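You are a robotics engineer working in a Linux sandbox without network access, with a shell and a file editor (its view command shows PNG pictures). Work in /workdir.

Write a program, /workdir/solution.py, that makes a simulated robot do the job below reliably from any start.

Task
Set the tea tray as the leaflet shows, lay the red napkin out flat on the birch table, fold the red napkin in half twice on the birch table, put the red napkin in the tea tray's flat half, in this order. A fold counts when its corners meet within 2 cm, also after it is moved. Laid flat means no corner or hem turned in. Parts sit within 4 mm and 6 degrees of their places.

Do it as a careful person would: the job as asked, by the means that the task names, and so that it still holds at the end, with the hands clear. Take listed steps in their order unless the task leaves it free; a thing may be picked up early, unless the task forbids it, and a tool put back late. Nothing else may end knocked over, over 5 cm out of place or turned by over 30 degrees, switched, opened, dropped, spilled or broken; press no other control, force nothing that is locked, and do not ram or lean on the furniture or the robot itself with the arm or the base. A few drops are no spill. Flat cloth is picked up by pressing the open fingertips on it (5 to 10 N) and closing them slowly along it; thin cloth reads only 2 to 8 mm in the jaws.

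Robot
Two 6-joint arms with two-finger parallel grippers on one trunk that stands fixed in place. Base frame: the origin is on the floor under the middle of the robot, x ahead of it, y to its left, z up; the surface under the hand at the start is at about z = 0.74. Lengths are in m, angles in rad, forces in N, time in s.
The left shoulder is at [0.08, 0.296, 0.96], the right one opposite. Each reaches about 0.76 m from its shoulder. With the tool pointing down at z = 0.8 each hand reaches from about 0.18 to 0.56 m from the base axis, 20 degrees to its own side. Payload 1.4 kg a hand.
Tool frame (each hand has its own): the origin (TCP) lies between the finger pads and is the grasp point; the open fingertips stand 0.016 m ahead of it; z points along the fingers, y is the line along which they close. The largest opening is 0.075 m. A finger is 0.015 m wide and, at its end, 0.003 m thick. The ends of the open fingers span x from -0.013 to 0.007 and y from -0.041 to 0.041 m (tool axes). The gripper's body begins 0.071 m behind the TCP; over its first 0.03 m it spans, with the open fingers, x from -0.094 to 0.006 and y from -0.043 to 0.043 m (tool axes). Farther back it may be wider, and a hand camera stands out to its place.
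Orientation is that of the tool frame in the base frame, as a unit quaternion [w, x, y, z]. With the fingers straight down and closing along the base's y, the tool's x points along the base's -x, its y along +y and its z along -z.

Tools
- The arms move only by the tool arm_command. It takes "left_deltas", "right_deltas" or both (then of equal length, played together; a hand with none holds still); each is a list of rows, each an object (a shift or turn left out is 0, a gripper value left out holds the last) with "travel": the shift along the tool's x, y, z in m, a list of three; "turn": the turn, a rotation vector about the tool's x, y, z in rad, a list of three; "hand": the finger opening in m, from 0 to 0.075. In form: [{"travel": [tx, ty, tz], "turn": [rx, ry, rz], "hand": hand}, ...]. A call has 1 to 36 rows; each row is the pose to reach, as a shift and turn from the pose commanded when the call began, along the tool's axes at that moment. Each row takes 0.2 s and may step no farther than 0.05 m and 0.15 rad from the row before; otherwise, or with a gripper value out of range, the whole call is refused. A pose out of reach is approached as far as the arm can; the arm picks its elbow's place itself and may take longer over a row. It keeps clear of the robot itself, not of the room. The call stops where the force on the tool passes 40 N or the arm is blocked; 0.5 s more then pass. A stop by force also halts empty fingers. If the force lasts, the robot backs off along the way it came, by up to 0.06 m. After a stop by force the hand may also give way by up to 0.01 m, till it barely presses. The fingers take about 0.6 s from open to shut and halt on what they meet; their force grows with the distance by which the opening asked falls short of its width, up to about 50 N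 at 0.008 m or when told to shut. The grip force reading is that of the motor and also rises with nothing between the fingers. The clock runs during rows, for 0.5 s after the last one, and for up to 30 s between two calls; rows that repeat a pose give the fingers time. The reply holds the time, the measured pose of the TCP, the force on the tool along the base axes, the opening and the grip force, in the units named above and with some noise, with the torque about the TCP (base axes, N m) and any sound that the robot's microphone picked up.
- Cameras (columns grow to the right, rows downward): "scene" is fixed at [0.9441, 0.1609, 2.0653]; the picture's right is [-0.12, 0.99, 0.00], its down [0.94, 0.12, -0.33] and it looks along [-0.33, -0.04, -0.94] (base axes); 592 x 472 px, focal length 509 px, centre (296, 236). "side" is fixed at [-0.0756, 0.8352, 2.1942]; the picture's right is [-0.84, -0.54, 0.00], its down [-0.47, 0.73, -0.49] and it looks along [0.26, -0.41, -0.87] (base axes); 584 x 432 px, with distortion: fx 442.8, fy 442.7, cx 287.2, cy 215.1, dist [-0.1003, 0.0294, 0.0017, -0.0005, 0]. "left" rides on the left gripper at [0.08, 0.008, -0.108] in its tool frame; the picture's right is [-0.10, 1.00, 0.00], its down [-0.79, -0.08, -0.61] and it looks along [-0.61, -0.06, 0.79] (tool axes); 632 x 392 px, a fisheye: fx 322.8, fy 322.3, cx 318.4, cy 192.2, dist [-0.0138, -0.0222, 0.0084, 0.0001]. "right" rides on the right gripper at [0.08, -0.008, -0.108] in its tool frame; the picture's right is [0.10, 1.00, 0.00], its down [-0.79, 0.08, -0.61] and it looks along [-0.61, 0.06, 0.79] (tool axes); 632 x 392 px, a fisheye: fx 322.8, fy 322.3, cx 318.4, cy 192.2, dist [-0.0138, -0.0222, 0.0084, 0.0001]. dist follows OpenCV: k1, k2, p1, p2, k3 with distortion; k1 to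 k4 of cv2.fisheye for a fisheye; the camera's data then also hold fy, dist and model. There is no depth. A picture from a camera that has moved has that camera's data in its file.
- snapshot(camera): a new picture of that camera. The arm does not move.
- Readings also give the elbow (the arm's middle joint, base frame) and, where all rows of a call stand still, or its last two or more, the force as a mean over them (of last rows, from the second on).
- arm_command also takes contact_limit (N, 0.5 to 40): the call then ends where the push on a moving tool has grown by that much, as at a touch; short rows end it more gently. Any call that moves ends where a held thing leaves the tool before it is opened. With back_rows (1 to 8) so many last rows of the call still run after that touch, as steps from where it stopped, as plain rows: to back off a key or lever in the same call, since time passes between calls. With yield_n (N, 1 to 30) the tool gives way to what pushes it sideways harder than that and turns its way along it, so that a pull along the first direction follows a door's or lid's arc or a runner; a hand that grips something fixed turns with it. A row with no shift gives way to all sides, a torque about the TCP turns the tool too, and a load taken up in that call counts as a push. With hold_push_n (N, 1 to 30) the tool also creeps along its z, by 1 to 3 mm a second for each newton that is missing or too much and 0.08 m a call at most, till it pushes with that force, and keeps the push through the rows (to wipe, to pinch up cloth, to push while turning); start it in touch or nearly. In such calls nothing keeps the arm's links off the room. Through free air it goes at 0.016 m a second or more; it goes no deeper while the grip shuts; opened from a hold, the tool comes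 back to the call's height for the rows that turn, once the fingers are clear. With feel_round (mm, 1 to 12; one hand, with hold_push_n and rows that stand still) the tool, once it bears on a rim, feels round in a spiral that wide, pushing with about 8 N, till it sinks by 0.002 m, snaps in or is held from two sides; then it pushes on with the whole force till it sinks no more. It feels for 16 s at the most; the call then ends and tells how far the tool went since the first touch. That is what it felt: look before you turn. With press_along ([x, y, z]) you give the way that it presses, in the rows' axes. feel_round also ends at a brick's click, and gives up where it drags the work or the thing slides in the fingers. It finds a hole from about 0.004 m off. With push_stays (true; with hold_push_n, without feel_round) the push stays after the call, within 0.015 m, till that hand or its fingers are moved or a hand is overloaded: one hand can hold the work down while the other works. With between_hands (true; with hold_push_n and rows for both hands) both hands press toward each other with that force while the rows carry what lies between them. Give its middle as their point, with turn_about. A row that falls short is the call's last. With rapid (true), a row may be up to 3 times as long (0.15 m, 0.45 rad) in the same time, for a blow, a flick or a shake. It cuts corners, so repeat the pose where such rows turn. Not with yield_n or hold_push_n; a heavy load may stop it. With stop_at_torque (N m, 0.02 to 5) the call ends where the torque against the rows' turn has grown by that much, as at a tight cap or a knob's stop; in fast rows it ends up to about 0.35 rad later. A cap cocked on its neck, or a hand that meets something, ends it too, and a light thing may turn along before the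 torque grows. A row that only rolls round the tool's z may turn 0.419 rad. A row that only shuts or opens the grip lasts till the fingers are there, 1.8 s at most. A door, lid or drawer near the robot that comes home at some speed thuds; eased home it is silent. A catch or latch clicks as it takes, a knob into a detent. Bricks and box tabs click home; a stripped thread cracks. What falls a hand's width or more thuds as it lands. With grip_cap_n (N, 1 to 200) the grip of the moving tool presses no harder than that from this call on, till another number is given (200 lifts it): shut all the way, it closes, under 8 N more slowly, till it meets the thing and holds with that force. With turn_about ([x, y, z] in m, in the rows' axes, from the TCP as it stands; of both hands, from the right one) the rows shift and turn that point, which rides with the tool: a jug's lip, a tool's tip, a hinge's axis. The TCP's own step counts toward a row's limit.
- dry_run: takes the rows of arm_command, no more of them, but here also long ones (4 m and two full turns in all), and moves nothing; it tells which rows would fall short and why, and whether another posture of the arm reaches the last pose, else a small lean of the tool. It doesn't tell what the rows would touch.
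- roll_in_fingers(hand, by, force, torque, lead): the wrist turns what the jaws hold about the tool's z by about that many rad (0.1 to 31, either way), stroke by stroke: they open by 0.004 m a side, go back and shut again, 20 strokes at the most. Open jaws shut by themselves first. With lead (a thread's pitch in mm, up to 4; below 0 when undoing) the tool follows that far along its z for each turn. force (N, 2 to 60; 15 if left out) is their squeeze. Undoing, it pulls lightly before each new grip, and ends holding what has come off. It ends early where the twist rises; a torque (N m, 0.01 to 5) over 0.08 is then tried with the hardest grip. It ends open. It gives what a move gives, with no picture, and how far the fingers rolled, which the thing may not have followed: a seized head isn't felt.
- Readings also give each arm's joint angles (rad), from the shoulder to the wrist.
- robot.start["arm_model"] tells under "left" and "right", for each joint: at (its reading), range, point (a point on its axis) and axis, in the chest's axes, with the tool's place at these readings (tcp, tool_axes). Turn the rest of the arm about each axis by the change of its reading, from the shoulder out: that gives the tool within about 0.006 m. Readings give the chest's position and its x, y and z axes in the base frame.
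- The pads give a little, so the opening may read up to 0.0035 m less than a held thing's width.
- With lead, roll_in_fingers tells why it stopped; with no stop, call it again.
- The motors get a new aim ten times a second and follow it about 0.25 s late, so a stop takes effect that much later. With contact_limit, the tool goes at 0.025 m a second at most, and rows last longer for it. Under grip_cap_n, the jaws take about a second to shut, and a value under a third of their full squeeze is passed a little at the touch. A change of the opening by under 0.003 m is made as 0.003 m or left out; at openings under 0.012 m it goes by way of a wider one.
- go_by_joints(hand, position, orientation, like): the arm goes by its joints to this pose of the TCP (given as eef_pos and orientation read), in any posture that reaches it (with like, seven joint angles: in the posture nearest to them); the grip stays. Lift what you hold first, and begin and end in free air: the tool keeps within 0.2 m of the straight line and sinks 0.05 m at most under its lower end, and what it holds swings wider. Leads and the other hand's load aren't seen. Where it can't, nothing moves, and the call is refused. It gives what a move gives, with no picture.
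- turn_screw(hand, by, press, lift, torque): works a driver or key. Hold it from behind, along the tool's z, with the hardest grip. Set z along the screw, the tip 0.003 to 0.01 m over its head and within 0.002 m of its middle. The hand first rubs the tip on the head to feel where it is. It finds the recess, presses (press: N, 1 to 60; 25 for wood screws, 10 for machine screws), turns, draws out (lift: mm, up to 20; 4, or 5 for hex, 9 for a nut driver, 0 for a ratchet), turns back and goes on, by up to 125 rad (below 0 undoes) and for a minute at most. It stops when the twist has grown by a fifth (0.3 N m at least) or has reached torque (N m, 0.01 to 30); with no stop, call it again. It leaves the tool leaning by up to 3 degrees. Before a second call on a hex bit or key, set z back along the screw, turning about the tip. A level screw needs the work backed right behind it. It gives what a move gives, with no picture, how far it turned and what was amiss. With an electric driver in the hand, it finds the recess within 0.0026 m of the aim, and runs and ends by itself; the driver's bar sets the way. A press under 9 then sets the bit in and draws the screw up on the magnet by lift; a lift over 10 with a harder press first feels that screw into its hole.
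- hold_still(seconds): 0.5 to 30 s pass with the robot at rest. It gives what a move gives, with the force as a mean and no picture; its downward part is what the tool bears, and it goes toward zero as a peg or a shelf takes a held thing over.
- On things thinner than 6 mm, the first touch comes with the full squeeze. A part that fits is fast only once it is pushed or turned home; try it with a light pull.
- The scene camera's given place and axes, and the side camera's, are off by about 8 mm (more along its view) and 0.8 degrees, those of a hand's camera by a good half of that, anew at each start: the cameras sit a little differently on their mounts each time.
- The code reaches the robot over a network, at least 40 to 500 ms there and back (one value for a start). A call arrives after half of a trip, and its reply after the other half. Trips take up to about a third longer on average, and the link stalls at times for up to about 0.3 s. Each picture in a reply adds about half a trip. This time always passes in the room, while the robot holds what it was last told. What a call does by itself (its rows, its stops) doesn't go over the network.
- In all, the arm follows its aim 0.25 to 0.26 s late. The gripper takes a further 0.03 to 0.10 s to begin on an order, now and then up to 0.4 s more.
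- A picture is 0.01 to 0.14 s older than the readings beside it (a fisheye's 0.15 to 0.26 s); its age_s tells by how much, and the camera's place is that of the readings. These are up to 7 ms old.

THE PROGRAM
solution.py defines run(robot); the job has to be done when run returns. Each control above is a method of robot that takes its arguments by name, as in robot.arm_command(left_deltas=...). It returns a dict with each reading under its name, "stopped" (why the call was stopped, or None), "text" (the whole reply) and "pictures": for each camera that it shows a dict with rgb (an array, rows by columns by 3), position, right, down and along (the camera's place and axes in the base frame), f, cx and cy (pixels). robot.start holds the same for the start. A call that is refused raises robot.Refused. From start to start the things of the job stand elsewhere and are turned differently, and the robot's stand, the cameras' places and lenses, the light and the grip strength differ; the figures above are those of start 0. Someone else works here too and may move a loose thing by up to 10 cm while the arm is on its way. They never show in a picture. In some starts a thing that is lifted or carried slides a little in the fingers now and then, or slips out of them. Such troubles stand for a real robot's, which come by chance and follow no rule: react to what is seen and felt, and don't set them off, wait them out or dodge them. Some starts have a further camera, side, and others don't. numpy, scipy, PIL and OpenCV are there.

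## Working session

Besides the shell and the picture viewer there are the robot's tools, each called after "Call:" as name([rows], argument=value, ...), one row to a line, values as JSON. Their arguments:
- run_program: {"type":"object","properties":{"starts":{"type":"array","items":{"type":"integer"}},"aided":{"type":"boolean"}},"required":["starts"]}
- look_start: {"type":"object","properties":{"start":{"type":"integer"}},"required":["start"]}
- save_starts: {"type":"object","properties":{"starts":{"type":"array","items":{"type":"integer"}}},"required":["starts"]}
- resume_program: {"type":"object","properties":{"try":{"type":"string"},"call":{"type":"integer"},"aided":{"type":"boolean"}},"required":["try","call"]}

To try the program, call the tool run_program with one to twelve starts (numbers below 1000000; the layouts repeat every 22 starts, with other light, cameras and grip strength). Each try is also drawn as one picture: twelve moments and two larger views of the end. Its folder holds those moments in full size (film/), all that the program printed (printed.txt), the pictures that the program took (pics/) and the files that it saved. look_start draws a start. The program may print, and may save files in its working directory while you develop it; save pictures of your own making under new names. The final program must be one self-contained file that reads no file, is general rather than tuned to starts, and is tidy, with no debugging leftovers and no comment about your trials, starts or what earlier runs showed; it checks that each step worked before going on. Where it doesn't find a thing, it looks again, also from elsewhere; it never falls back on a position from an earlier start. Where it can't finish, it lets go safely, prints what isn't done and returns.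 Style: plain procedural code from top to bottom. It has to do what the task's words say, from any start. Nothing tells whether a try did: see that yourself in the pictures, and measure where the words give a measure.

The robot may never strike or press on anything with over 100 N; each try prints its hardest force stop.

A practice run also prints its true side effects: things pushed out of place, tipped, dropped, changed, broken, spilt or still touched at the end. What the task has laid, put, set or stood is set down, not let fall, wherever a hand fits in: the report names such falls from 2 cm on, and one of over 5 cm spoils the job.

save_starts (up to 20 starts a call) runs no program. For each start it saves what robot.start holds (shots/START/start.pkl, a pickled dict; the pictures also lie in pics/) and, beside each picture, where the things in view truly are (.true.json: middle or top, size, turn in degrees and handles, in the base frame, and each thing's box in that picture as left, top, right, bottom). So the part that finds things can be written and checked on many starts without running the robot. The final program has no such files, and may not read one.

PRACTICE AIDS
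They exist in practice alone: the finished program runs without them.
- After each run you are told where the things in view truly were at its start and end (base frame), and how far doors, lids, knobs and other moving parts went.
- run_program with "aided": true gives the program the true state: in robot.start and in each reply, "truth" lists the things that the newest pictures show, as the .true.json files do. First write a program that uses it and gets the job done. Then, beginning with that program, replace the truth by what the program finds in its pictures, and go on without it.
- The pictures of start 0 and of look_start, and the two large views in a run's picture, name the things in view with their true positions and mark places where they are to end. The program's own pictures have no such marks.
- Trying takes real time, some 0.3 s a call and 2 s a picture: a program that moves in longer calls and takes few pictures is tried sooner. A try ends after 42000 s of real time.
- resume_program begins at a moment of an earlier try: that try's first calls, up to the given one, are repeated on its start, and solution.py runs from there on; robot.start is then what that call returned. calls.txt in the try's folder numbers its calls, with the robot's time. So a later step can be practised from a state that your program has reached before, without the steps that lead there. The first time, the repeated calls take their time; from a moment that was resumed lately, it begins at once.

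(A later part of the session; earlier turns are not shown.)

```bash
cd /workdir && cat src/e_cloth.py src/f_hands.py
```

```text
# ---------------------------------------------------------------- seeing the napkin

CELL = 0.002                               # of the map on which the napkin is drawn, and between points of its outline
SIDE = 0.31                                # of the napkin


def map_axes(w):
    table = w["places"]["table"]
    return table[0] + np.arange(-0.48, 0.3, CELL), table[1] + np.arange(-0.68, 0.4, CELL)


def red_map(w, view, level=0.002):
    """A map of the table from a picture: 1 where it shows the napkin, -1 where something else, 0 where nothing."""
    tint = top_view(view, tints(w, view), *map_axes(w), level)
    shows = top_view(view, view["free"], *map_axes(w), level) > 0.99
    return shows * np.where((tint[..., 0] > 0.27) & (tint[..., 1] > -0.08), 1, -1).astype(np.float32)


def smoothed(ring_of_points, reach):
    weights = np.hanning(2 * reach + 3)[1:-1]
    return sum(np.roll(ring_of_points, by - reach, 0) * weight for by, weight in enumerate(weights / weights.sum()))


def napkin_outline(w, red):
    """Evenly spaced points round the largest red patch of a map, anticlockwise."""
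    patches = cv2.morphologyEx(np.uint8(red > 0), cv2.MORPH_OPEN, np.ones((2, 2), np.uint8), anchor=(0, 0))
    patches = np.roll(patches, (1, 1), (0, 1))
    cells = max(cv2.findContours(patches, cv2.RETR_EXTERNAL, cv2.CHAIN_APPROX_NONE)[0], key=cv2.contourArea)[:, 0]
    xs, ys = map_axes(w)
    points = smoothed(np.c_[xs[cells[:, 1]], ys[cells[:, 0]]], 2)
    along = np.r_[0, np.cumsum(np.linalg.norm(np.diff(points, axis=0), axis=1))]
    return np.transpose([np.interp(np.arange(0, along[-1], CELL), along, values) for values in points.T])


def cross(a, b):
    return a[..., 0] * b[..., 1] - a[..., 1] * b[..., 0]


def bearing(v):
    return np.arctan2(v[..., 1], v[..., 0])


def toward(angle):
    return np.stack([np.cos(angle), np.sin(angle)], -1)


def wrapped(angle, period=2 * np.pi):
    return (angle + period / 2) % period - period / 2


def area_of(outline):
    return cross(outline, np.roll(outline, -1, 0)).sum() / 2


def corner_marks(outline):
    """How much each point of an outline looks like a corner of the napkin (0 to 1), and the way inward from it."""
    marks = 1
    for reach, angle, leeway in ((7, 100, 30), (14, 95, 28), (24, 92, 30)):
        ahead, behind = (unit(np.roll(outline, by, 0) - outline) for by in (-reach, reach))
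        inside = (bearing(behind) - bearing(ahead)) % (2 * np.pi)
        marks = marks / (1 + ((inside / DEG - angle) / leeway) ** 2)
    return marks, bearing(ahead) + inside / 2


def likely_corners(outline):
    """The indices of an outline's most corner-like points."""
    marks = corner_marks(outline)[0]
    return np.flatnonzero((marks >= np.max([np.roll(marks, by) for by in range(-12, 13)], 0)) & (marks > 0.02))


def likely_hems(outline):
    """Pairs of likely corners with a whole hem between them, anticlockwise, as (mark, first, second); the best first."""
    marks, hems = corner_marks(outline)[0], []
    for first in likely_corners(outline):
        for second in likely_corners(outline):
            hem = np.roll(outline, -first, 0)[:(second - first) % len(outline) + 1]
            length, span = len(hem) * CELL, np.linalg.norm(hem[-1] - hem[0])
            if 0.55 * SIDE < length < 1.15 * SIDE:
                notches = np.maximum(-wrapped(np.diff(bearing(np.diff(hem[::8], axis=0)))), 0).sum()
                doubt = ((length - 0.97 * SIDE) / 0.08) ** 2 + ((length - span) / 0.1) ** 2 + (notches / 0.7) ** 2
                hems.append((np.sqrt(marks[first] * marks[second]) / (1 + doubt), first, second))
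    return sorted(hems, reverse=True)


def turned(points, angle):
    return np.asarray(points) @ rot(angle * UP)[:2, :2].T


def sides_of(corners):
    return np.roll(corners, -1, 0) - corners


def beyond(corners, points):
    """How far points lie outside a polygon whose corners run anticlockwise (below 0: inside)."""
    return cross(points[:, None] - corners, unit(sides_of(corners))).max(1)


def four_corners(outline):
    """The corners of the four straight sides that fit an outline best, anticlockwise."""
    corners = cv2.boxPoints(cv2.minAreaRect(np.float32(outline))).astype(float)
    corners = corners[::int(np.sign(area_of(corners)))]

    def misfit(x):
        return np.r_[beyond(x.reshape(4, 2), outline), 0.1 * (x - corners.ravel())]

    return least_squares(misfit, corners.ravel(), loss="cauchy", f_scale=0.002).x.reshape(4, 2)


def tips_of(outline):
    """The indices of a four-cornered outline's corners, anticlockwise."""
    corners = four_corners(outline)
    ways = unit(sides_of(corners))
    return (outline @ (np.roll(ways, 1, 0) - ways).T).argmax(0)


def side_middles(outline):
    """The middles of a four-cornered outline's sides, anticlockwise."""
    tips = tips_of(outline)
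    return outline[(tips + (np.roll(tips, -1) - tips) % len(outline) // 2) % len(outline)]


def hems_of(outline):
    """A napkin's outline as edges to look for in pictures."""
    along = np.c_[unit(np.roll(outline, -2, 0) - np.roll(outline, 2, 0)), 0 * outline[:, 0]]
    return outline_of(np.c_[outline, 0 * outline[:, 0] + TABLE_Z + 0.002], along, np.cross(along, UP), (0, 0.7, 0.3))[::3]


def see_napkin(w):
    """The map of the napkin and its outline, seen with the hands out of the way."""
    park(w)
    red = red_map(w, take(w, w["fixed"][0]))
    return red, napkin_outline(w, red)


# ---------------------------------------------------------------- planning moves with cloth

PINCH = 0.055                              # the opening from which a pleat is taken up
STROKE = 0.004                             # the opening with which cloth is stroked
STIFFNESS = np.array([340, 350, 350, 35, 18, 12])       # of the joints, in N m per rad
GIVE = 0.00015                             # of the links, in m per N


def fingertips(spot, azimuth, lean, level=0.0):
    """The tool's pose when its fingertips are `level` over a spot of the table."""
    axes = tool(azimuth, lean)
    return pose((spot[0], spot[1], TABLE_Z + level) - axes @ (np.clip(0.04 * lean, -0.006, 0.007), 0, TIP), axes)


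TURNS, LEANS = (values.ravel() * DEG for values in np.meshgrid(np.arange(0, 360, 15), np.r_[-30:41:10, 48]))
SLIDING = 2 * np.maximum(np.abs(LEANS) - 12 * DEG, 0) ** 2       # the fault of fingers that slide as they press
BODY_POINTS = np.vstack([HAND_POINTS[HAND_POINTS[:, 2] < -0.02], box_corners((-0.08, -0.005), (-0.035, 0.035), (-0.2,))])
# Balls (x, y, z, radius) that hold a hand and its camera.
HAND_BALLS = np.vstack([(-0.003, 0, 0.002, 0.016), (-0.012, 0, -0.025, 0.025), (-0.028, 0, -0.052, 0.033),
                        np.c_[box_corners((-0.022, -0.066), (-0.018, 0.018), (-0.095,)), [0.032] * 4],
                        (-0.044, 0, -0.13, 0.045), (0.025, 0, -0.12, 0.015), (0.05, 0, -0.12, 0.015), (0.088, 0, -0.118, 0.025)])


def arm_balls(w, hand, frames):
    """Balls that hold an arm from its elbow on, for each of many tool poses: their middles and radii."""
    arm = w["arms"][hand]
    swing, lift, elbow, bend = solve_joints(arm, frames).T[:4, :, None]
    out, pitch = np.c_[toward(arm["signs"][0] * swing[:, 0]), 0 * swing], bend + lift + elbow - np.pi / 2
    wrist = at_each(frames, arm["wrist"][None])[:, 0]
    knuckle = wrist - arm["link"] * (np.cos(pitch) * out - np.sin(pitch) * UP)
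    elbow = (arm["base"] + arm["shoulder"][0] * out + arm["shoulder"][2] * UP
             + arm["upper"] * (np.sin(lift) * out + np.cos(lift) * UP))
    links = np.concatenate([np.linspace(elbow, knuckle, 6, axis=1), np.linspace(wrist, knuckle, 2, False, axis=1)], 1)
    return np.concatenate([links, at_each(frames, HAND_BALLS[:, :3])], 1), np.r_[[0.048] * 8, HAND_BALLS[:, 3]]


def apart_marks(w, frames):
    """Marks for how far the arms keep apart, with each of the left one's tool poses and each of the right one's."""
    (left, radii), (right, _) = (arm_balls(w, hand, np.array(frames[hand])) for hand in HANDS)
    gaps = cdist(left.reshape(-1, 3), right.reshape(-1, 3)).reshape(len(left), len(radii), len(right), len(radii))
    return ((gaps - radii).min(3) - radii[:, None]).min(1) / 0.025 - 0.7


def pose_marks(w, hand, frames):
    """Marks for tool poses: 1 where the arm is well within its range and clear of things, below 0 where it isn't."""
    points = at_each(frames, BODY_POINTS)
    x, y, z = np.moveaxis(apply(inverse(on_table(w["places"]["table"])), points), -1, 0)
    leaflet, bench = np.max([-x, -0.18 - y, z - 0.28], 0).min(-1), np.maximum(y + TABLE[1] + 0.08, z - 0.2).min(-1)
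    gaps = np.min([clearance(w, points), plate_clearance(points), leaflet, bench], 0)
    return np.minimum(np.minimum(joint_room(w, hand, frames) / 0.12, gaps / 0.012), 1)


TIP_POSES = np.array([fingertips((0, 0), turn + np.pi / 2, lean, -TABLE_Z) for turn, lean in zip(TURNS, LEANS)])


def tool_choices(w, hand, spot, closing=0.0, level=0.0, roll=(0, 0, 0), which=slice(None)):
    """Poses with the fingertips on a spot, for each lean and each turn from a closing direction; and their marks."""
    frames = pose(np.r_[spot, TABLE_Z + level], rot(roll) @ rot(closing * UP)) @ TIP_POSES[which]
    return frames, pose_marks(w, hand, frames) - 0.3 * LEANS[which] ** 2


def stances(w, spots, closings, faults, level=0.0, roll=(0, 0, 0)):
    """The likeliest of each hand's tool choices, given their faults: indices, poses, and a mark for each pair.

    A hand with no spot stays where it is.
    """
    indices, frames, marks = {}, {}, {}
    for hand in HANDS:
        indices[hand], frames[hand], marks[hand] = np.zeros(1, int), aim(w, hand)[None], np.ones(1)
        if hand in spots:
            which = np.flatnonzero(faults[hand] < 1)
            poses, worth = tool_choices(w, hand, spots[hand], closings[hand], level, roll, which)
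            best = np.argsort(faults[hand][which] - worth)[:max(1, min(40, np.sum(worth > 0)))]
            indices[hand], frames[hand], marks[hand] = which[best], poses[best], worth[best]
    return indices, frames, np.minimum(np.minimum.outer(marks["left"], marks["right"]), apart_marks(w, frames))


def reaching(w, hand, target):
    """A pose in the air, with the fingers pointed farther outward if the arm needs that."""
    tip = apply(target, UP * TIP)
    axis = unit(np.cross(tip - w["arms"][hand]["base"], UP))
    pitches = np.arange(0, 80, 5) * DEG
    poses = np.tile(pose(-tip) @ target, (len(pitches), 1, 1))
    poses[:, :3] = Rotation.from_rotvec(pitches[:, None] * axis).as_matrix() @ poses[:, :3]
    poses[:, :3, 3] += tip
    return poses[(pose_marks(w, hand, poses) - 0.5 * pitches).argmax()]


def routes_of(w, starts, ends, turn, trail, steps):
    """Poses that take the hands from `starts` to `ends`, turning round each other by `turn`.

    A step is the share of the way, a shift along `trail` and a rise.
    """
    first, last = (np.mean([frame[:3, 3] for frame in frames.values()], 0) for frames in (starts, ends))
    return {hand: [starts[hand]] + [reaching(
        w, hand, pose(first + share * (last - first) + np.r_[ahead * trail, up], rot(share * turn * UP))
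        @ between(pose(-first) @ starts[hand], inverse(pose(last, rot(turn * UP))) @ ends[hand], share))
        for share, ahead, up in steps] for hand in starts}


def route_mark(w, routes):
    """A mark for moving one or both hands through their lists of poses."""
    count = max(map(len, routes.values()))
    apart_mark = np.diag(apart_marks(w, {hand: routes.get(hand, [aim(w, hand)] * count) for hand in HANDS})).min()
    return min(apart_mark, *(pose_marks(w, hand, np.array(route)).min() for hand, route in routes.items()))


def plan_carry(w, spots, closings, choices, strictness, level=0.008):
    """The best way to take cloth at `spots` (one per hand) and bring it to one of `choices`.

    A choice is its worth, the hands' spots and closing directions at the end, the cloth's turn, the direction in
    which it trails, the rotation vector by which the fingers are then tilted, and the steps of the route.
    `strictness` weighs keeping to the closing directions, not twisting the cloth, and pinching with upright fingers.
    Returns a mark and the routes.
    """
    askew = strictness[0] * wrapped(TURNS, np.pi) ** 2 + strictness[2] * SLIDING
    twisted = strictness[1] * wrapped(TURNS - TURNS[:, None]) ** 2 + 0.05 * (LEANS - LEANS[:, None]) ** 2
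    taken, firsts, taking = stances(w, spots, closings, {hand: askew for hand in spots})
    pairs = np.argwhere(taking > 0)
    best = (-np.inf, None)
    for worth, ends, directions, turn, trail, tilt, steps in sorted(choices, key=lambda choice: -choice[0]):
        if not len(pairs) or worth + taking.max() <= best[0]:
            break
        faults = {hand: (hand in spots) * (askew[:, None] + twisted)[taken[hand]] for hand in HANDS}
        laid, lasts, laying = stances(w, ends, directions, {hand: faults[hand].min(0) for hand in ends}, level, tilt)
        left, right = (faults[hand][:, laid[hand]][pairs[:, side]] for side, hand in enumerate(HANDS))
        worths = worth - (left[:, :, None] + right[:, None]) / 2
        hopes = worths + np.minimum(taking[taking > 0][:, None, None], np.where(laying > 0, laying, -np.inf))
        for _ in range(3):
            pair, *last = where = np.unravel_index(hopes.argmax(), hopes.shape)
            if hopes[where] <= best[0]:
                break
            routes = routes_of(w, *({hand: frames[hand][picks[HANDS.index(hand)]] for hand in spots}
                                    for frames, picks in ((firsts, pairs[pair]), (lasts, last))), turn, trail, steps)
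            mark = route_mark(w, routes)
            if mark > 0 and min(hopes[where], worths[where] + mark) > best[0]:
                best = (min(hopes[where], worths[where] + mark), routes)
            alike = [abs(wrapped(TURNS[taken[hand][pairs[:, side]]] - TURNS[taken[hand][pairs[pair, side]]])) < 0.8
                     for side, hand in enumerate(HANDS)]
            hopes[alike[0] & alike[1]] = -np.inf
    return best


def plan_slide(w, paths, closings=None):
    """The best routes for sliding fingertips through lists of spots on the table, and a mark for them.

    `closings` gives the direction in which the fingers are to close at each spot.
    """
    count, frames, marks = max(map(len, paths.values())), {}, {}
    faults = SLIDING / 2 + 0.1 * LEANS ** 2 + bool(closings) * wrapped(TURNS, np.pi) ** 2
    for hand in HANDS:
        frames[hand], marks[hand] = np.tile(aim(w, hand), (count, 1, 1, 1)), np.ones(1)
        if hand in paths:
            poses, worths = zip(*(tool_choices(w, hand, *stop) for stop in zip(paths[hand], closings or [0] * count)))
            worth = np.min(worths, 0)
            worth = np.where(worth > -0.1, 0.1 * worth + np.minimum(worth, 0.5) - faults, -np.inf)
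            best = np.argsort(-worth)[:60]
            frames[hand], marks[hand] = np.array(poses)[:, best], worth[best]
    gaps = np.min([apart_marks(w, {hand: frames[hand][stop] for hand in HANDS}) for stop in range(count)], 0)
    pairs = np.minimum(np.where(gaps > 0, gaps, -np.inf), np.minimum.outer(*marks.values())) + 0.01 * np.add.outer(*marks.values())
    picks = dict(zip(HANDS, np.unravel_index(pairs.argmax(), pairs.shape)))
    return pairs.max(), {hand: list(frames[hand][:, picks[hand]]) for hand in paths}


def go_high(w, targets, width, level=TRAVEL_Z):
    """Take hands to their poses by the high route: together, or one by one where they might meet. True if they are there."""
    for way in ((1, 0, 0), (0, 1, 0.5), (1, 1, 1), None):
        routes = {hand: high_route(w, hand, target, level) for hand, target in targets.items()}
        turns = [list(routes)]
        if len(routes) > 1:
            marks = np.minimum(apart_marks(w, {hand: [aim(w, hand)] + routes[hand] for hand in HANDS}), 2)
            orders = [np.diag(marks), np.r_[marks[:, 0], marks[-1]], np.r_[marks[0], marks[:, -1]]]
            turns = [turns, [["left"], ["right"]], [["right"], ["left"]]][np.argmax([order.mean() for order in orders])]
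        if all([move_hands(w, {hand: routes[hand] for hand in turn}, grips={hand: width for hand in turn}, rest=1)
                for turn in turns]):
            return True
        for hand in targets if way else ():
            outward = np.multiply(way, (1, np.sign(w["arms"][hand]["base"][1]), 1))
            move(w, hand, shifted(aim(w, hand), 0.04 * outward), speed=0.08)
    return False


# ---------------------------------------------------------------- handling cloth

def settle(w, hands=HANDS):
    come_to_rest(w)
    w["commanded"].update({hand: read_pose(w, hand) for hand in hands})


def tip_of(frame):
    return apply(frame, UP * TIP)


def has_cloth(w, hand):
    return 0.0009 < opening(w, hand) < 0.02


def cloth_shift(w, view, red, spot):
    """How far the cloth round a spot lies from where a map has it, as a picture shows it; also how well that fits."""
    xs, ys = map_axes(w)
    row, column = int((spot[0] - xs[0]) / CELL), int((spot[1] - ys[0]) / CELL)
    seen = np.pad(red_map(w, view), 100)[row + 60:row + 141, column + 60:column + 141]
    known = np.pad(red, 100)[row + 35:row + 166, column + 35:column + 166]
    fits = cv2.matchTemplate(known, seen, cv2.TM_CCORR) / max(1, np.abs(seen).sum())
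    shifts = -grid((25 * CELL, CELL), (25 * CELL, CELL))
    best = np.argmax(fits.ravel() - np.linalg.norm(shifts, axis=1))
    return shifts[best], fits.ravel()[best]


def hover(w, targets, red, width, smooth=False):
    """Bring the fingertips over their poses on the cloth. Returns the poses as corrected by a look, or None if the
    cloth isn't as the map has it. A `smooth` napkin's outline tells each hand exactly where it is."""
    if not go_high(w, {hand: shifted(target, 0.06 * UP) for hand, target in targets.items()}, width):
        return None
    come_to_rest(w)
    targets, hems = dict(targets), hems_of(napkin_outline(w, red))
    for hand, target in targets.items():
        view = look(w, hand, *[hems] * smooth)
        shift, fits = cloth_shift(w, view, red, tip_of(target))
        print("  cloth shift", hand, np.round(shift * 1000), round(float(fits), 2), round(overlap(w, view, red), 2))  #DBG
        if fits < 0.7 or smooth and overlap(w, view, red) < 0.85:
            return None
        targets[hand] = target if smooth else shifted(target, np.r_[shift, 0])
    for level in (0.025, 0.011)[:1 + smooth]:
        if not move_hands(w, {hand: [shifted(target, level * UP)] for hand, target in targets.items()}, 0.04):
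            return None
        settle(w, targets)
    return targets


def overlap(w, view, red):
    """The share of the napkin, in a picture or on a map, on which the two agree."""
    seen = red_map(w, view)
    either = (seen * red != 0) & (np.maximum(seen, red) > 0)
    return np.sum(either & (seen == red)) / max(1, either.sum())


def pressing(w, hand, frame, force):
    """The pose to ask for so that fingertips that touch the table in a pose press straight down on it."""
    arm = w["arms"][hand]
    q = solve_joints(arm, frame)
    heights = np.array([tip_of(forward(arm, q + step)[0])[2] for step in 1e-4 * np.eye(7, 6)])
    bent = forward(arm, q - force * (heights[:6] - heights[6]) / 1e-4 / STIFFNESS)[0]
    return shifted(bent @ inverse(forward(arm, q)[0]) @ frame, -GIVE * force * UP)


def pinch(w, targets, forces):
    """Press the open fingertips on the cloth, from just over it, and close them slowly along it."""
    touching = dict(targets)
    print("  above", {hand[0]: np.round((tip_of(hand_pose(w, hand)) - tip_of(targets[hand])) * 1000, 1) for hand in targets})  #DBG
    for share in (0.5, 1, 1):
        move_hands(w, {hand: [pressing(w, hand, frame, share * forces[hand])] for hand, frame in touching.items()},
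                   0.03, rest=2)
        for hand, frame in touching.items():
            rise = tip_of(hand_pose(w, hand))[2] + GIVE * share * forces[hand] - tip_of(frame)[2]
            touching[hand] = shifted(frame, rise * UP)
        print("  press", {hand[0]: (np.round((tip_of(hand_pose(w, hand)) - tip_of(targets[hand])) * 1000, 1), w["reading"][hand + "_ft_force"][2], round(float(np.arcsin(hand_pose(w, hand)[2, 1]) / DEG), 1)) for hand in targets})  #DBG
    for rows in (7, 1):
        play(w, {hand: [aim(w, hand)] * rows for hand in targets},
             {hand: np.linspace(opening(w, hand), 0, rows + 1)[1:] for hand in targets}, grip_cap_n=200)
    print("  pinch", {hand[0]: (opening(w, hand), np.round((tip_of(hand_pose(w, hand)) - tip_of(targets[hand])) * 1000, 1)) for hand in targets})  #DBG
    move_hands(w, {hand: [shifted(frame, 0.003 * UP)] for hand, frame in touching.items()}, 0.05)


def withdraw(w, hands, width=0.02):
    """Open the fingers a little and draw them back from the cloth."""
    play(w, {hand: [aim(w, hand)] * 2 for hand in hands}, {hand: max(width, opening(w, hand)) for hand in hands})
    routes = {}
    for hand in hands:
        ways = unit(np.linspace(-aim(w, hand)[:3, 2], UP + (0.4, 0, 0), 6))
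        frames = near_poses(aim(w, hand), 0.05 * ways)
        routes[hand] = [frames[np.argmax(np.minimum(pose_marks(w, hand, frames), 0.5) - 0.02 * np.arange(6))]]
    move_hands(w, routes, speed=0.06)
    settle(w, hands)


def let_down(w, hands, trail, width=0.04):
    """Let go of a crease: the finger on the side where the cloth trails stays, the other one moves away over the table."""
    shares, paths = np.linspace(0, 1, 6)[1:], {}
    for hand in hands:
        closing = aim(w, hand)[:3, 1]
        away = np.r_[-np.sign(closing[:2] @ trail) * closing[:2], abs(closing[2])]
        paths[hand] = [shifted(aim(w, hand), share * width / 2 * away) for share in shares]
    play(w, paths, {hand: shares * width for hand in hands})
    withdraw(w, hands)


def open_on_table(w, hand, outward=(0, 0)):
    """Let a pleat go by opening the fingers while they press on it, which spreads it out again."""
    here, shares = aim(w, hand), np.r_[np.zeros(7), np.linspace(0, 1, 5)]
    play(w, {hand: [shifted(here, np.r_[outward, 0] * share) for share in shares]}, {hand: shares * PINCH},
         hold_push_n=4, press_along=(-here[2, :3]).tolist())


def take_cloth(w, red, routes, forces, width=PINCH, smooth=False):
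    """Pinch the cloth where the routes begin. True if each hand holds it; else it is left lying."""
    targets = hover(w, {hand: route[0] for hand, route in routes.items()}, red, width, smooth)
    if targets is None:
        return False
    pinch(w, targets, forces)
    if holding(w, routes):
        return True
    for hand in routes:
        open_on_table(w, hand)
    withdraw(w, list(routes))
    return False


def slide(w, red, options, closings=None):
    """Press fingertips on the cloth and slide it along the table. Of the `options`, each a list of spots per hand,
    an early one that is well within reach is taken. With `closings` the fingers are open. True if it was done."""
    plans = [plan_slide(w, paths, closings) for paths in options]
    mark, routes = plans[np.argmax([plan[0] - 0.03 * rank for rank, plan in enumerate(plans)])]
    print("  slide", round(mark, 2), describe(routes), {h[0]: np.round(table_coords(w, [apply(p, UP * TIP)[:2] for p in r]), 2).tolist() for h, r in routes.items()})  #DBG
    width = OPEN if closings else STROKE
    targets = mark > -np.inf and hover(w, {hand: route[0] for hand, route in routes.items()}, red, width)
    if not targets or not move_hands(w, {hand: [shifted(targets[hand], 0.006 * UP)] for hand in routes}, 0.04):
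        return False
    for hand, route in routes.items():
        lagging = route[:-1] + [shifted(route[-1], 0.01 * unit(route[-1][:3, 3] - route[-2][:3, 3]))]
        routes[hand] = [shifted(step, (aim(w, hand) - route[0])[:3, 3]) for step in lagging]
    length = sum(max(apart(*route[leg:leg + 2])[0] for route in routes.values()) for leg in range(len(lagging) - 1))
    paths = rows_along(routes, max(0.04, length / 5))
    done = play(w, {hand: routes[hand][:1] * 7 + path[:29] for hand, path in paths.items()}, hold_push_n=3)
    withdraw(w, list(routes), width)
    return done


def span(w, where):
    return np.subtract(*(apply(where(w, hand), UP * TIP) for hand in HANDS))


def pull_taut(w, routes, lag):
    """Part the hands till the cloth holds them back by `lag`; returns the routes, kept that far apart."""
    settle(w)
    for _ in range(7):
        step = 0.007 * unit(span(w, aim))
        move_hands(w, {hand: [shifted(aim(w, hand), side * step)] for hand, side in zip(HANDS, (1, -1))}, 0.05, rest=3)
        if np.linalg.norm(span(w, aim)) - np.linalg.norm(span(w, hand_pose)) > lag or not holding(w, HANDS):
            break
    planned = np.subtract(*(apply(routes[hand][-1], UP * TIP) for hand in HANDS))
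    step = (unit(planned) * np.linalg.norm(span(w, aim)) - planned) / 2
    print("  taut", _, np.round(np.linalg.norm([span(w, aim), span(w, hand_pose), planned], axis=1) * 1000))  #DBG
    return {hand: [shifted(frame, side * step) for frame in routes[hand]] for hand, side in zip(HANDS, (1, -1))}


def holding(w, hands):
    return all(has_cloth(w, hand) for hand in hands)


def carry(w, routes, speed, lag=0):
    """Follow routes with the cloth, pulling it taut at their highest step. True if it was held all the way.

    If it slips from one hand, the other still lays it down.
    """
    top = 1 + max(range(len(routes["left" if "left" in routes else "right"])),
                  key=lambda index: round(min(apply(route[index], UP * TIP)[2] for route in routes.values()), 2) + index * 1e-4)
    done = move_hands(w, {hand: route[1:top] for hand, route in routes.items()}, speed, rest=2)
    routes = {hand: route[top:] for hand, route in routes.items()}
    if lag and holding(w, routes):
        routes = pull_taut(w, routes, lag)
    shot(w, "hang", list(routes))  #DBG
    for _ in range(3):
        if move_hands(w, routes, 0.8 * speed, rest=2):
            return done and holding(w, routes)
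        done, routes = False, {hand: route[-1:] for hand, route in routes.items()}
    return False
```

```bash
cd /workdir && cat src/g_lay.py src/h_fold.py
```

```text
# ---------------------------------------------------------------- laying the napkin flat

MIDDLE = -0.295                            # the napkin is worked on this far from the table's middle line
LAYING = [(0.1, 0, 0.05), (0.4, 0.1, 0.16), (0.7, 0.2, 0.23), (1, 0.31, 0.255), (1, 0.23, 0.18), (1, 0.15, 0.1),
          (1, 0.075, 0.035), (1, 0, 0)]


def table_spot(w, ahead, aside):
    """A spot given by its distance from the table's near edge and from its middle line."""
    return apply(on_table(w["places"]["table"]), (ahead - TABLE[0], aside, 0))[:2]


def table_coords(w, spots):
    """The distances of spots from the table's near edge and from its middle line."""
    return turned(np.asarray(spots) - w["places"]["table"][:2], -w["places"]["table"][2]) + (TABLE[0], 0)


def rim_of(middle, angle, halves):
    """Points round a rectangle."""
    points = grid((1, 0.25), (1, 0.25))
    return middle + turned(points[np.abs(points).max(1) == 1] * halves, angle)


def free_room(w, spots):
    """How far some spots keep from the tray, the drying board and the leaflet; and from the table's edges."""
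    tray, board, table = (turned(spots - w["places"][name][:2], -w["places"][name][2]) for name in ("tray", "board", "table"))
    things = [np.max(np.abs(tray) - TRAY, -1), np.max(np.abs(board) - BOARD, -1), np.max((0, -0.18) - table, -1)]
    return np.min(things), np.min(np.array(TABLE) - np.abs(table))


def crease_spots(middle, across, reach):
    """The hands' spots on a line: the left hand's to the left, as seen along the direction `across`."""
    return {hand: middle + side * reach * toward(across + np.pi / 2) for hand, side in zip(HANDS, (1, -1))}


def crease_mark(w, middle, across, reach):
    """How well the hands can take the two ends of a crease."""
    askew = {hand: 30 * wrapped(TURNS, np.pi) ** 2 + SLIDING for hand in HANDS}
    which, _, marks = stances(w, crease_spots(middle, across, reach), {hand: across for hand in HANDS}, askew)
    return np.max(marks - np.add.outer(*(askew[hand][which[hand]] for hand in HANDS)) / 2)


def tipped(trail, angle):
    """The rotation vector that tilts fingers which point down toward a direction."""
    return angle * np.cross(np.r_[toward(trail), 0], UP)


def plan_lay(w, spots, closings):
    """The best way to hang the napkin up by spots on two opposite hems, whichever hand takes which, and to draw it over
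    the table till the part above the hands is past the near edge: a mark and the routes."""
    plans, ahead = [], w["places"]["table"][2]
    for hands in (HANDS, HANDS[::-1]):
        taken = dict(zip(hands, spots))
        turn = wrapped(ahead - bearing(taken["left"] - taken["right"]) + np.pi / 2)
        choices = [(-0.3 * (hands != HANDS) - 3 * abs(aside) - 0.3 * abs(tip_over),
                    crease_spots(table_spot(w, -0.012, MIDDLE + aside), ahead, SIDE / 2 - 0.015),
                    {hand: ahead for hand in HANDS}, turn, toward(ahead), tipped(ahead, tip_over), LAYING)
                   for aside, tip_over in grid((0.02, 0.02), (30 * DEG, 15 * DEG))]
        plans.append(plan_carry(w, taken, dict(zip(hands, closings)), choices, (4, 1, 1), 0.032))
    return max(plans, key=lambda plan: plan[0])


def lay_by_hem(w, red, routes):
    """Hang the napkin up and draw it down onto the table. False if it couldn't be taken."""
    if not take_cloth(w, red, routes, {hand: 7 for hand in routes}):
        return False
    along = unit(routes["left"][-1][:3, 3] - routes["right"][-1][:3, 3])
    slack = {hand: route[:1] + [shifted(step, -0.02 * side * along) for step in route[1:]]
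             for (hand, route), side in zip(sorted(routes.items()), (1, -1))}
    carry(w, slack, 0.15, 0.014)
    shot(w, "laid", HANDS)  #DBG
    withdraw(w, HANDS, 0.03)
    return True


def full_square(outline):
    """The corners that the napkin would have if all of its outline that isn't turned in stayed where it is."""
    def corners_of(x):
        return x[:2] + np.array([(0, 0), (1, 0), (1, 1), (0, 1)]) @ toward(x[2:]) * SIDE

    def misfit(x):
        gaps = beyond(corners_of(x), outline) / 0.003
        return np.r_[np.where(gaps > 0, gaps / 2, np.tanh(gaps / 2)), (x[3] - x[2] - np.pi / 2) / DEG / 2]

    corners = four_corners(outline)
    starts = [np.r_[corner, angle, angle + np.pi / 2] for corner, side in zip(corners, bearing(sides_of(corners)))
              for angle in (side, side - 8 * DEG)]
    return corners_of(min((least_squares(misfit, start, max_nfev=30) for start in starts), key=lambda found: found.cost).x)


def is_flat(outline):
    """Whether an outline is that of the whole napkin: four full, straight hems that end in sharp corners."""
    corners = four_corners(outline)
    sharp = corner_marks(outline)[0][(tips_of(outline)[:, None] + np.arange(-4, 5)) % len(outline)].max(1)
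    return (max(cdist(corners, outline).min(1).max(), np.abs(beyond(corners, outline)).max()) < 0.0135
            and sharp.min() > 0.16 and np.linalg.norm(sides_of(corners), axis=1).min() > SIDE - 0.011)


def near_side(w, outline):
    """The left and the right end of the side that is nearest to the robot."""
    points = full_square(outline) if area_of(outline) > 0.75 * SIDE ** 2 else outline
    ahead, aside = table_coords(w, points).T
    return np.array([points[np.argmax(side * aside - 1.2 * ahead)] for side in (1, -1)])


def spread(w, red, outline):
    """Draw a heap out by the near corner on its roomier side."""
    marks, inward = corner_marks(outline)
    ahead, aside = table_coords(w, outline).T
    side = np.sign(MIDDLE - aside.mean())
    corner = max(likely_corners(outline), key=lambda index: marks[index] + 8 * (side * aside[index] - ahead[index]))
    path = [outline[corner] + 0.028 * toward(inward[corner]), table_spot(w, 0.075, MIDDLE - 0.025 + 0.17 * side)]
    slide(w, red, [{hand: path} for hand in HANDS])


def push_over_edge(w, red, outline, depth, back):
    """With a hand near each side, `depth` behind the near hem, stretch the napkin and slide that hem over the table's
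    edge, where what is turned under falls open. With `back`, draw it up again."""
    ends, options = near_side(w, outline), []
    along = unit(ends[0] - ends[1])
    behind, aside = cross(outline - ends.mean(0), along), (outline - ends.mean(0)) @ along
    for depth in depth - np.array([0, 0.02, 0.04]):
        sides = aside[np.abs(behind - min(depth, 0.7 * behind.max())) < 0.004]
        sides = np.array([sides.max() - 0.04, sides.min() + 0.04])
        stretch = np.clip(0.12 - (sides[0] - sides[1]) / 2, 0.005, 0.03)
        options.append({hand: [ends.mean(0) + side * along + depth * turned(along, -np.pi / 2)]
                        + [table_spot(w, ahead, MIDDLE + side + sign * stretch) for ahead in [0.03] + back * [depth + 0.04]]
                        for hand, side, sign in zip(HANDS, sides, (1, -1))})
    return slide(w, red, options)


def draw_up(w, red, outline, dip):
    """Take the napkin near its far side, let it down over the table's edge by `dip` more, and draw it up onto the table."""
    ahead, aside = table_coords(w, outline).T
    far = ahead[np.abs(aside - aside.mean()) < 0.045]
    far, corners = far[far > ahead.mean()].min(), four_corners(outline)
    askew = wrapped(bearing(sides_of(corners)[np.argmax((corners + sides_of(corners) / 2)[:, 0])]), np.pi / 2)
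    askew *= area_of(outline) > 0.7 * SIDE ** 2
    paths = [[table_spot(w, far - inset, aside.mean()), table_spot(w, max(0.04, far - inset - dip), aside.mean()),
              table_spot(w, min(SIDE + 0.045, far + 0.115) - inset, MIDDLE)] for inset in (0.055, 0.08, 0.105)]
    slide(w, red, [{"right": path} for path in paths], [np.pi / 2 + askew, np.pi / 2, np.pi / 2])


def stroke_out(w, red, outline, corner):
    """Stroke the napkin out toward a place that it doesn't reach: that draws out pleats and what is turned over."""
    nearest = outline[np.linalg.norm(outline - corner, axis=1).argmin()]
    way = unit(corner - nearest + 0.02 * unit(corner - outline.mean(0)))
    ends = [nearest + far * way for far in np.arange(0, min(0.07, 1.3 * np.linalg.norm(corner - nearest)), 0.005)]
    end = [end for end in ends if min(free_room(w, end[None])) > 0.02][-1:]
    if end:
        slide(w, red, [{hand: [nearest - inset * way] + end} for inset in (0.014, 0.03) for hand in HANDS])


def lay_by_best_hem(w, red, outline, inset):
    """Lay the napkin by one of the hems that its outline suggests. False if none could be taken.

    The fingers take the hems on either side of it, clear of the corners, whose tips would stay bent.
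    """
    best = (-np.inf, None)
    for mark, first, second in likely_hems(outline)[:4]:
        stretches = outline[(np.array([[first], [second]]) + np.outer((-1, 1), np.arange(12, 39))) % len(outline)]
        closings = bearing(stretches[:, -1] - stretches[:, 0])
        worth, routes = plan_lay(w, stretches.mean(1) + inset * toward(closings + (-np.pi / 2, np.pi / 2)), closings)
        print("  hem", round(mark, 2), np.round(table_coords(w, outline[[first, second]]), 2).tolist(), round(worth, 2), routes and describe(routes))  #DBG
        if routes:
            best = max(best, (max(worth, -1) + 4 * mark, routes), key=lambda plan: plan[0])
    return bool(best[1]) and lay_by_hem(w, red, best[1])


def shake_out(w, red, spot):
    """Lift the napkin by its top layer at a spot, so that its folds fall open, and draw it down again."""
    trails = w["places"]["table"][2] + np.array([-45, 45]) * DEG
    choices = [(0, table_spot(w, 0.09, MIDDLE - 0.15 * np.sin(trail)), trail) for trail in trails]
    steps = [(0.1, 0, 0.05), (0.5, 0.12, 0.2), (1, 0.24, 0.3), (1, 0.12, 0.15), (1, 0, 0)]
    _, routes = max((plan_carry(w, {hand: spot}, {hand: 0}, [(worth, {hand: end}, {hand: 0}, 0, toward(trail), 0 * UP, steps)
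                                                             for worth, end, trail in choices], (0, 0.3, 1), 0.015)
                     for hand in HANDS), key=lambda plan: plan[0])
    print("  shake", round(_, 2), routes and describe(routes))  #DBG
    if routes and take_cloth(w, red, routes, {hand: 6 for hand in routes}):
        carry(w, routes, 0.15)
        withdraw(w, list(routes), 0.03)


def lay_flat(w):
    """Lay the napkin out till it is flat. Returns its map and its outline."""
    done = []
    for _ in range(20):
        red, outline = see_napkin(w)
        area, square = area_of(outline) / SIDE ** 2, full_square(outline)
        square = square[np.argsort(square[:, 0])]
        lacks = cdist(square, outline).min(1)
        since = done[len(done) - done[::-1].index("lay"):] if "lay" in done else done
        shot(w, "flat", w["fixed"][:1]); checkpoint(w, "flat%d" % _); corners = four_corners(outline)  #DBG
        print("FLAT", done[-1:], round(area, 3), np.round(np.linalg.norm(sides_of(corners), axis=1) * 1000), np.round(cdist(corners, outline).min(1) * 1000), round(np.abs(beyond(corners, outline)).max() * 1000), "lacks", np.round(lacks * 1000))  #DBG
        if done[-1:] == ["push"] or done[-1:] != ["spread"] and table_coords(w, outline)[:, 0].min() < 0.004:
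            draw_up(w, red, outline, (done[-1:] == ["push"]) * (0.07 + 0.05 * (since.count("push") > 1)))
            done.append("draw")
        elif is_flat(outline):
            return red, outline
        elif area < 0.42 and "spread" not in since[-2:]:
            spread(w, red, outline)
            done.append("spread")
        elif area > 0.75 and lacks[2:].max() < 0.016 and since.count("push") < 2:
            if lacks.max() > 0.045 and "stroke" not in since[-2:]:
                stroke_out(w, red, outline, square[lacks.argmax()])
                done.append("stroke")
            else:
                push_over_edge(w, red, outline, 0.085, False)
                done.append("push")
        elif done[-1:] in (["comb"], ["draw"]):
            done.append("lay" if lay_by_best_hem(w, red, outline, 0.015 + 0.006 * ("miss" in since)) else "miss")
        else:
            push_over_edge(w, red, outline, 0.12, True)
            done.append("comb")


# ---------------------------------------------------------------- folding

BITE = 0.018                               # a pleat reaches this far up between the fingers
HANG = SIDE / 2 - BITE                     # how far the hems hang below the fingertips


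def lifted_to(far):
    """Steps that lift cloth by its crease till it hangs free, and carry it to `far` from where it is to end."""
    high = HANG + 0.035
    return [(0, 0, 0.4 * high), (0, 0, 0.8 * high)] + [(share, share * far, high) for share in (0.25, 0.5, 0.75, 1)]


def first_fold_places(w):
    """Ways to lay the first fold: the crease is drawn toward the robot's left, and some way on so that no hem stays
    rolled under. Each is (worth, the crease's middle, the direction across it, trailing sign, tip-over, steps)."""
    steps = lifted_to(0.2) + [(1, 0.19, HANG + 0.01), (1, 0.12, 0.075), (1, 0.055, 0.01), (1, 0, 0)]
    places = []
    for ahead, aside, across in grid((0.08, 0.02), (0.09, 0.03), (15 * DEG, 15 * DEG)) + (0.16, -0.25, -60 * DEG):
        middle = table_spot(w, ahead, aside)
        things, edges = free_room(w, rim_of(middle + 0.04 * toward(across), across, (SIDE / 4 + 0.04, SIDE / 2)))
        if things > 0.005 and edges > -0.07:
            worth = crease_mark(w, middle, across + np.pi / 2, SIDE / 4 - 0.01)
            worth += 0.5 * aside - 5 * max(0, 0.025 - things) - 3 * max(0, 0.01 - edges)
            places.append((worth, middle - (SIDE / 4 - BITE) * toward(across), across, 1, 35 * DEG, steps))
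    return places


def second_fold_places(w):
    """Ways to lay the second fold: it is drawn up over the table's near edge, which sweeps all four layers back."""
    places = []
    for ahead, aside, across, tip_over in grid((0.03, 0.015), (0.06, 0.03), (15 * DEG, 15 * DEG), (20 * DEG, 20 * DEG)):
        ahead, across, tip_over = ahead + 0.15, across + 15 * DEG, tip_over + 10 * DEG
        crease = table_spot(w, ahead, aside - 0.24)
        things, edges = free_room(w, rim_of(crease - (SIDE / 4 - BITE) * toward(across), across, (SIDE / 4, SIDE / 4)))
        behind = min(0.045 + SIDE / 4 * np.sin(across), table_spot(w, 0, aside - 0.24)[0] - PLATE[0] - 0.022)
        far = (ahead + behind) / np.cos(across)
        if things > 0.01 and behind > 0.02 + SIDE / 4 * np.sin(across):
            worth = 0.2 * tip_over - across + 2 * aside - 10 * max(0, 0.005 - edges) - 5 * max(0, 0.04 - things)
            steps = lifted_to(far) + [(1, far, HANG - 0.03), (1, 0.02, 0.02), (1, 0, 0)]
            places.append((worth, crease, across, -1, tip_over, steps))
    return places


def middle_line(middles, first, inset):
    """The hands' spots on the line from the middle of a side to the middle of the opposite one."""
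    left, right = middles[first], middles[first - 2]
    along = unit(left - right)
    return {"left": left - inset[0] * along, "right": right + inset[1] * along}


def plan_fold(w, lines, places):
    """The best way to fold along one of `lines` (the hands' spots on it) onto one of `places`: a mark and the routes."""
    plans = []
    for spots in lines:
        along = spots["left"] - spots["right"]
        closing, reach = bearing(along) - np.pi / 2, np.linalg.norm(along) / 2
        choices = [(worth, crease_spots(middle, across, reach), {hand: across for hand in HANDS},
                    wrapped(across - closing), sign * toward(across), tipped(across, sign * tip_over), steps)
                   for worth, middle, across, sign, tip_over, steps in places]
        plans.append(plan_carry(w, spots, {hand: closing for hand in HANDS}, choices, (30, 3, 1)))
    return max(plans, key=lambda plan: plan[0])


def fold(w, red, lines, places, forces, lag):
    """Lift the napkin by a middle line and lay it down with both halves trailing. True if that went as planned."""
    mark, routes = plan_fold(w, lines, places)
    print("  fold", round(mark, 2), routes and describe(routes))  #DBG
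    if not routes or not take_cloth(w, red, routes, forces, smooth=True):
        return False
    done = carry(w, routes, 0.1, lag)
    w["crease"] = [tip_of(hand_pose(w, hand))[:2] for hand in HANDS]
    let_down(w, HANDS, (tip_of(routes["left"][-2]) - tip_of(routes["left"][-1]))[:2])
    return done


def first_fold(w, red, outline):
    lines = [middle_line(side_middles(outline), first, (0.018, 0.018)) for first in range(4)]
    return fold(w, red, lines, first_fold_places(w), {"left": 8, "right": 8}, 0.012)


def creased_side(w, outline):
    """Which side of the folded napkin is the crease that the hands last held."""
    return np.linalg.norm(side_middles(outline) - np.mean(w["crease"], 0), axis=1).argmin()


def second_fold(w, red, outline):
    line = middle_line(side_middles(outline), creased_side(w, outline), (0.012, 0.006))
    return fold(w, red, [line], second_fold_places(w), {"left": 10, "right": 16}, 0)


# ---------------------------------------------------------------- putting the napkin in the tray

def tray_places(w, inward, inset, high):
    """Ways to draw the folded napkin by its closed corner over the tray's near right corner into the flat half."""
    tray = w["places"]["tray"]
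    trail = tray[2] - 135 * DEG
    steps = [(0, 0, 0.5 * high), (0.3, 0.08, high), (1, 0.27, high), (1, 0.2, high), (1, 0.1, 0.7 * high), (1, 0.03, 0.02), (1, 0, 0)]
    places = []
    for short in (0, 0.008, 0.016):
        corner = apply(on_table(tray), (TRAY_INSIDE[0] - 0.014 - short, INSERT_EDGE - 0.014 - short, 0))[:2]
        places += [(-20 * short - 0.3 * np.linalg.norm(tilt), {"left": corner + inset * toward(trail)}, {"left": trail + np.pi / 2},
                    wrapped(trail - inward), toward(trail), tilt, steps)
                   for tilt in (tipped(trail + np.pi / 2, angle * DEG) for angle in (0, 15, 30))]
    return places


def put_in_tray(w, red, outline, inset=0.025, high=0.07, force=5):
    corners = four_corners(outline)
    closed = np.linalg.norm(corners - w["crease"][0], axis=1).argmin()
    inward = unit(corners[closed - 2] - corners[closed])
    mark, routes = plan_carry(w, {"left": corners[closed] + inset * inward}, {"left": bearing(inward) + np.pi / 2},
                              tray_places(w, bearing(inward), inset, high), (30, 3, 1), TRAY_FLOOR + 0.005)
    print("  to tray", round(mark, 2), routes and describe(routes))  #DBG
    if not routes or not take_cloth(w, red, routes, {"left": force}, OPEN, True):
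        return False
    shot(w, "taken", ["left"])  #DBG
    done = carry(w, routes, 0.08)
    shot(w, "laid", ["left"])  #DBG
    withdraw(w, ["left"], 0.035)
    return done
```

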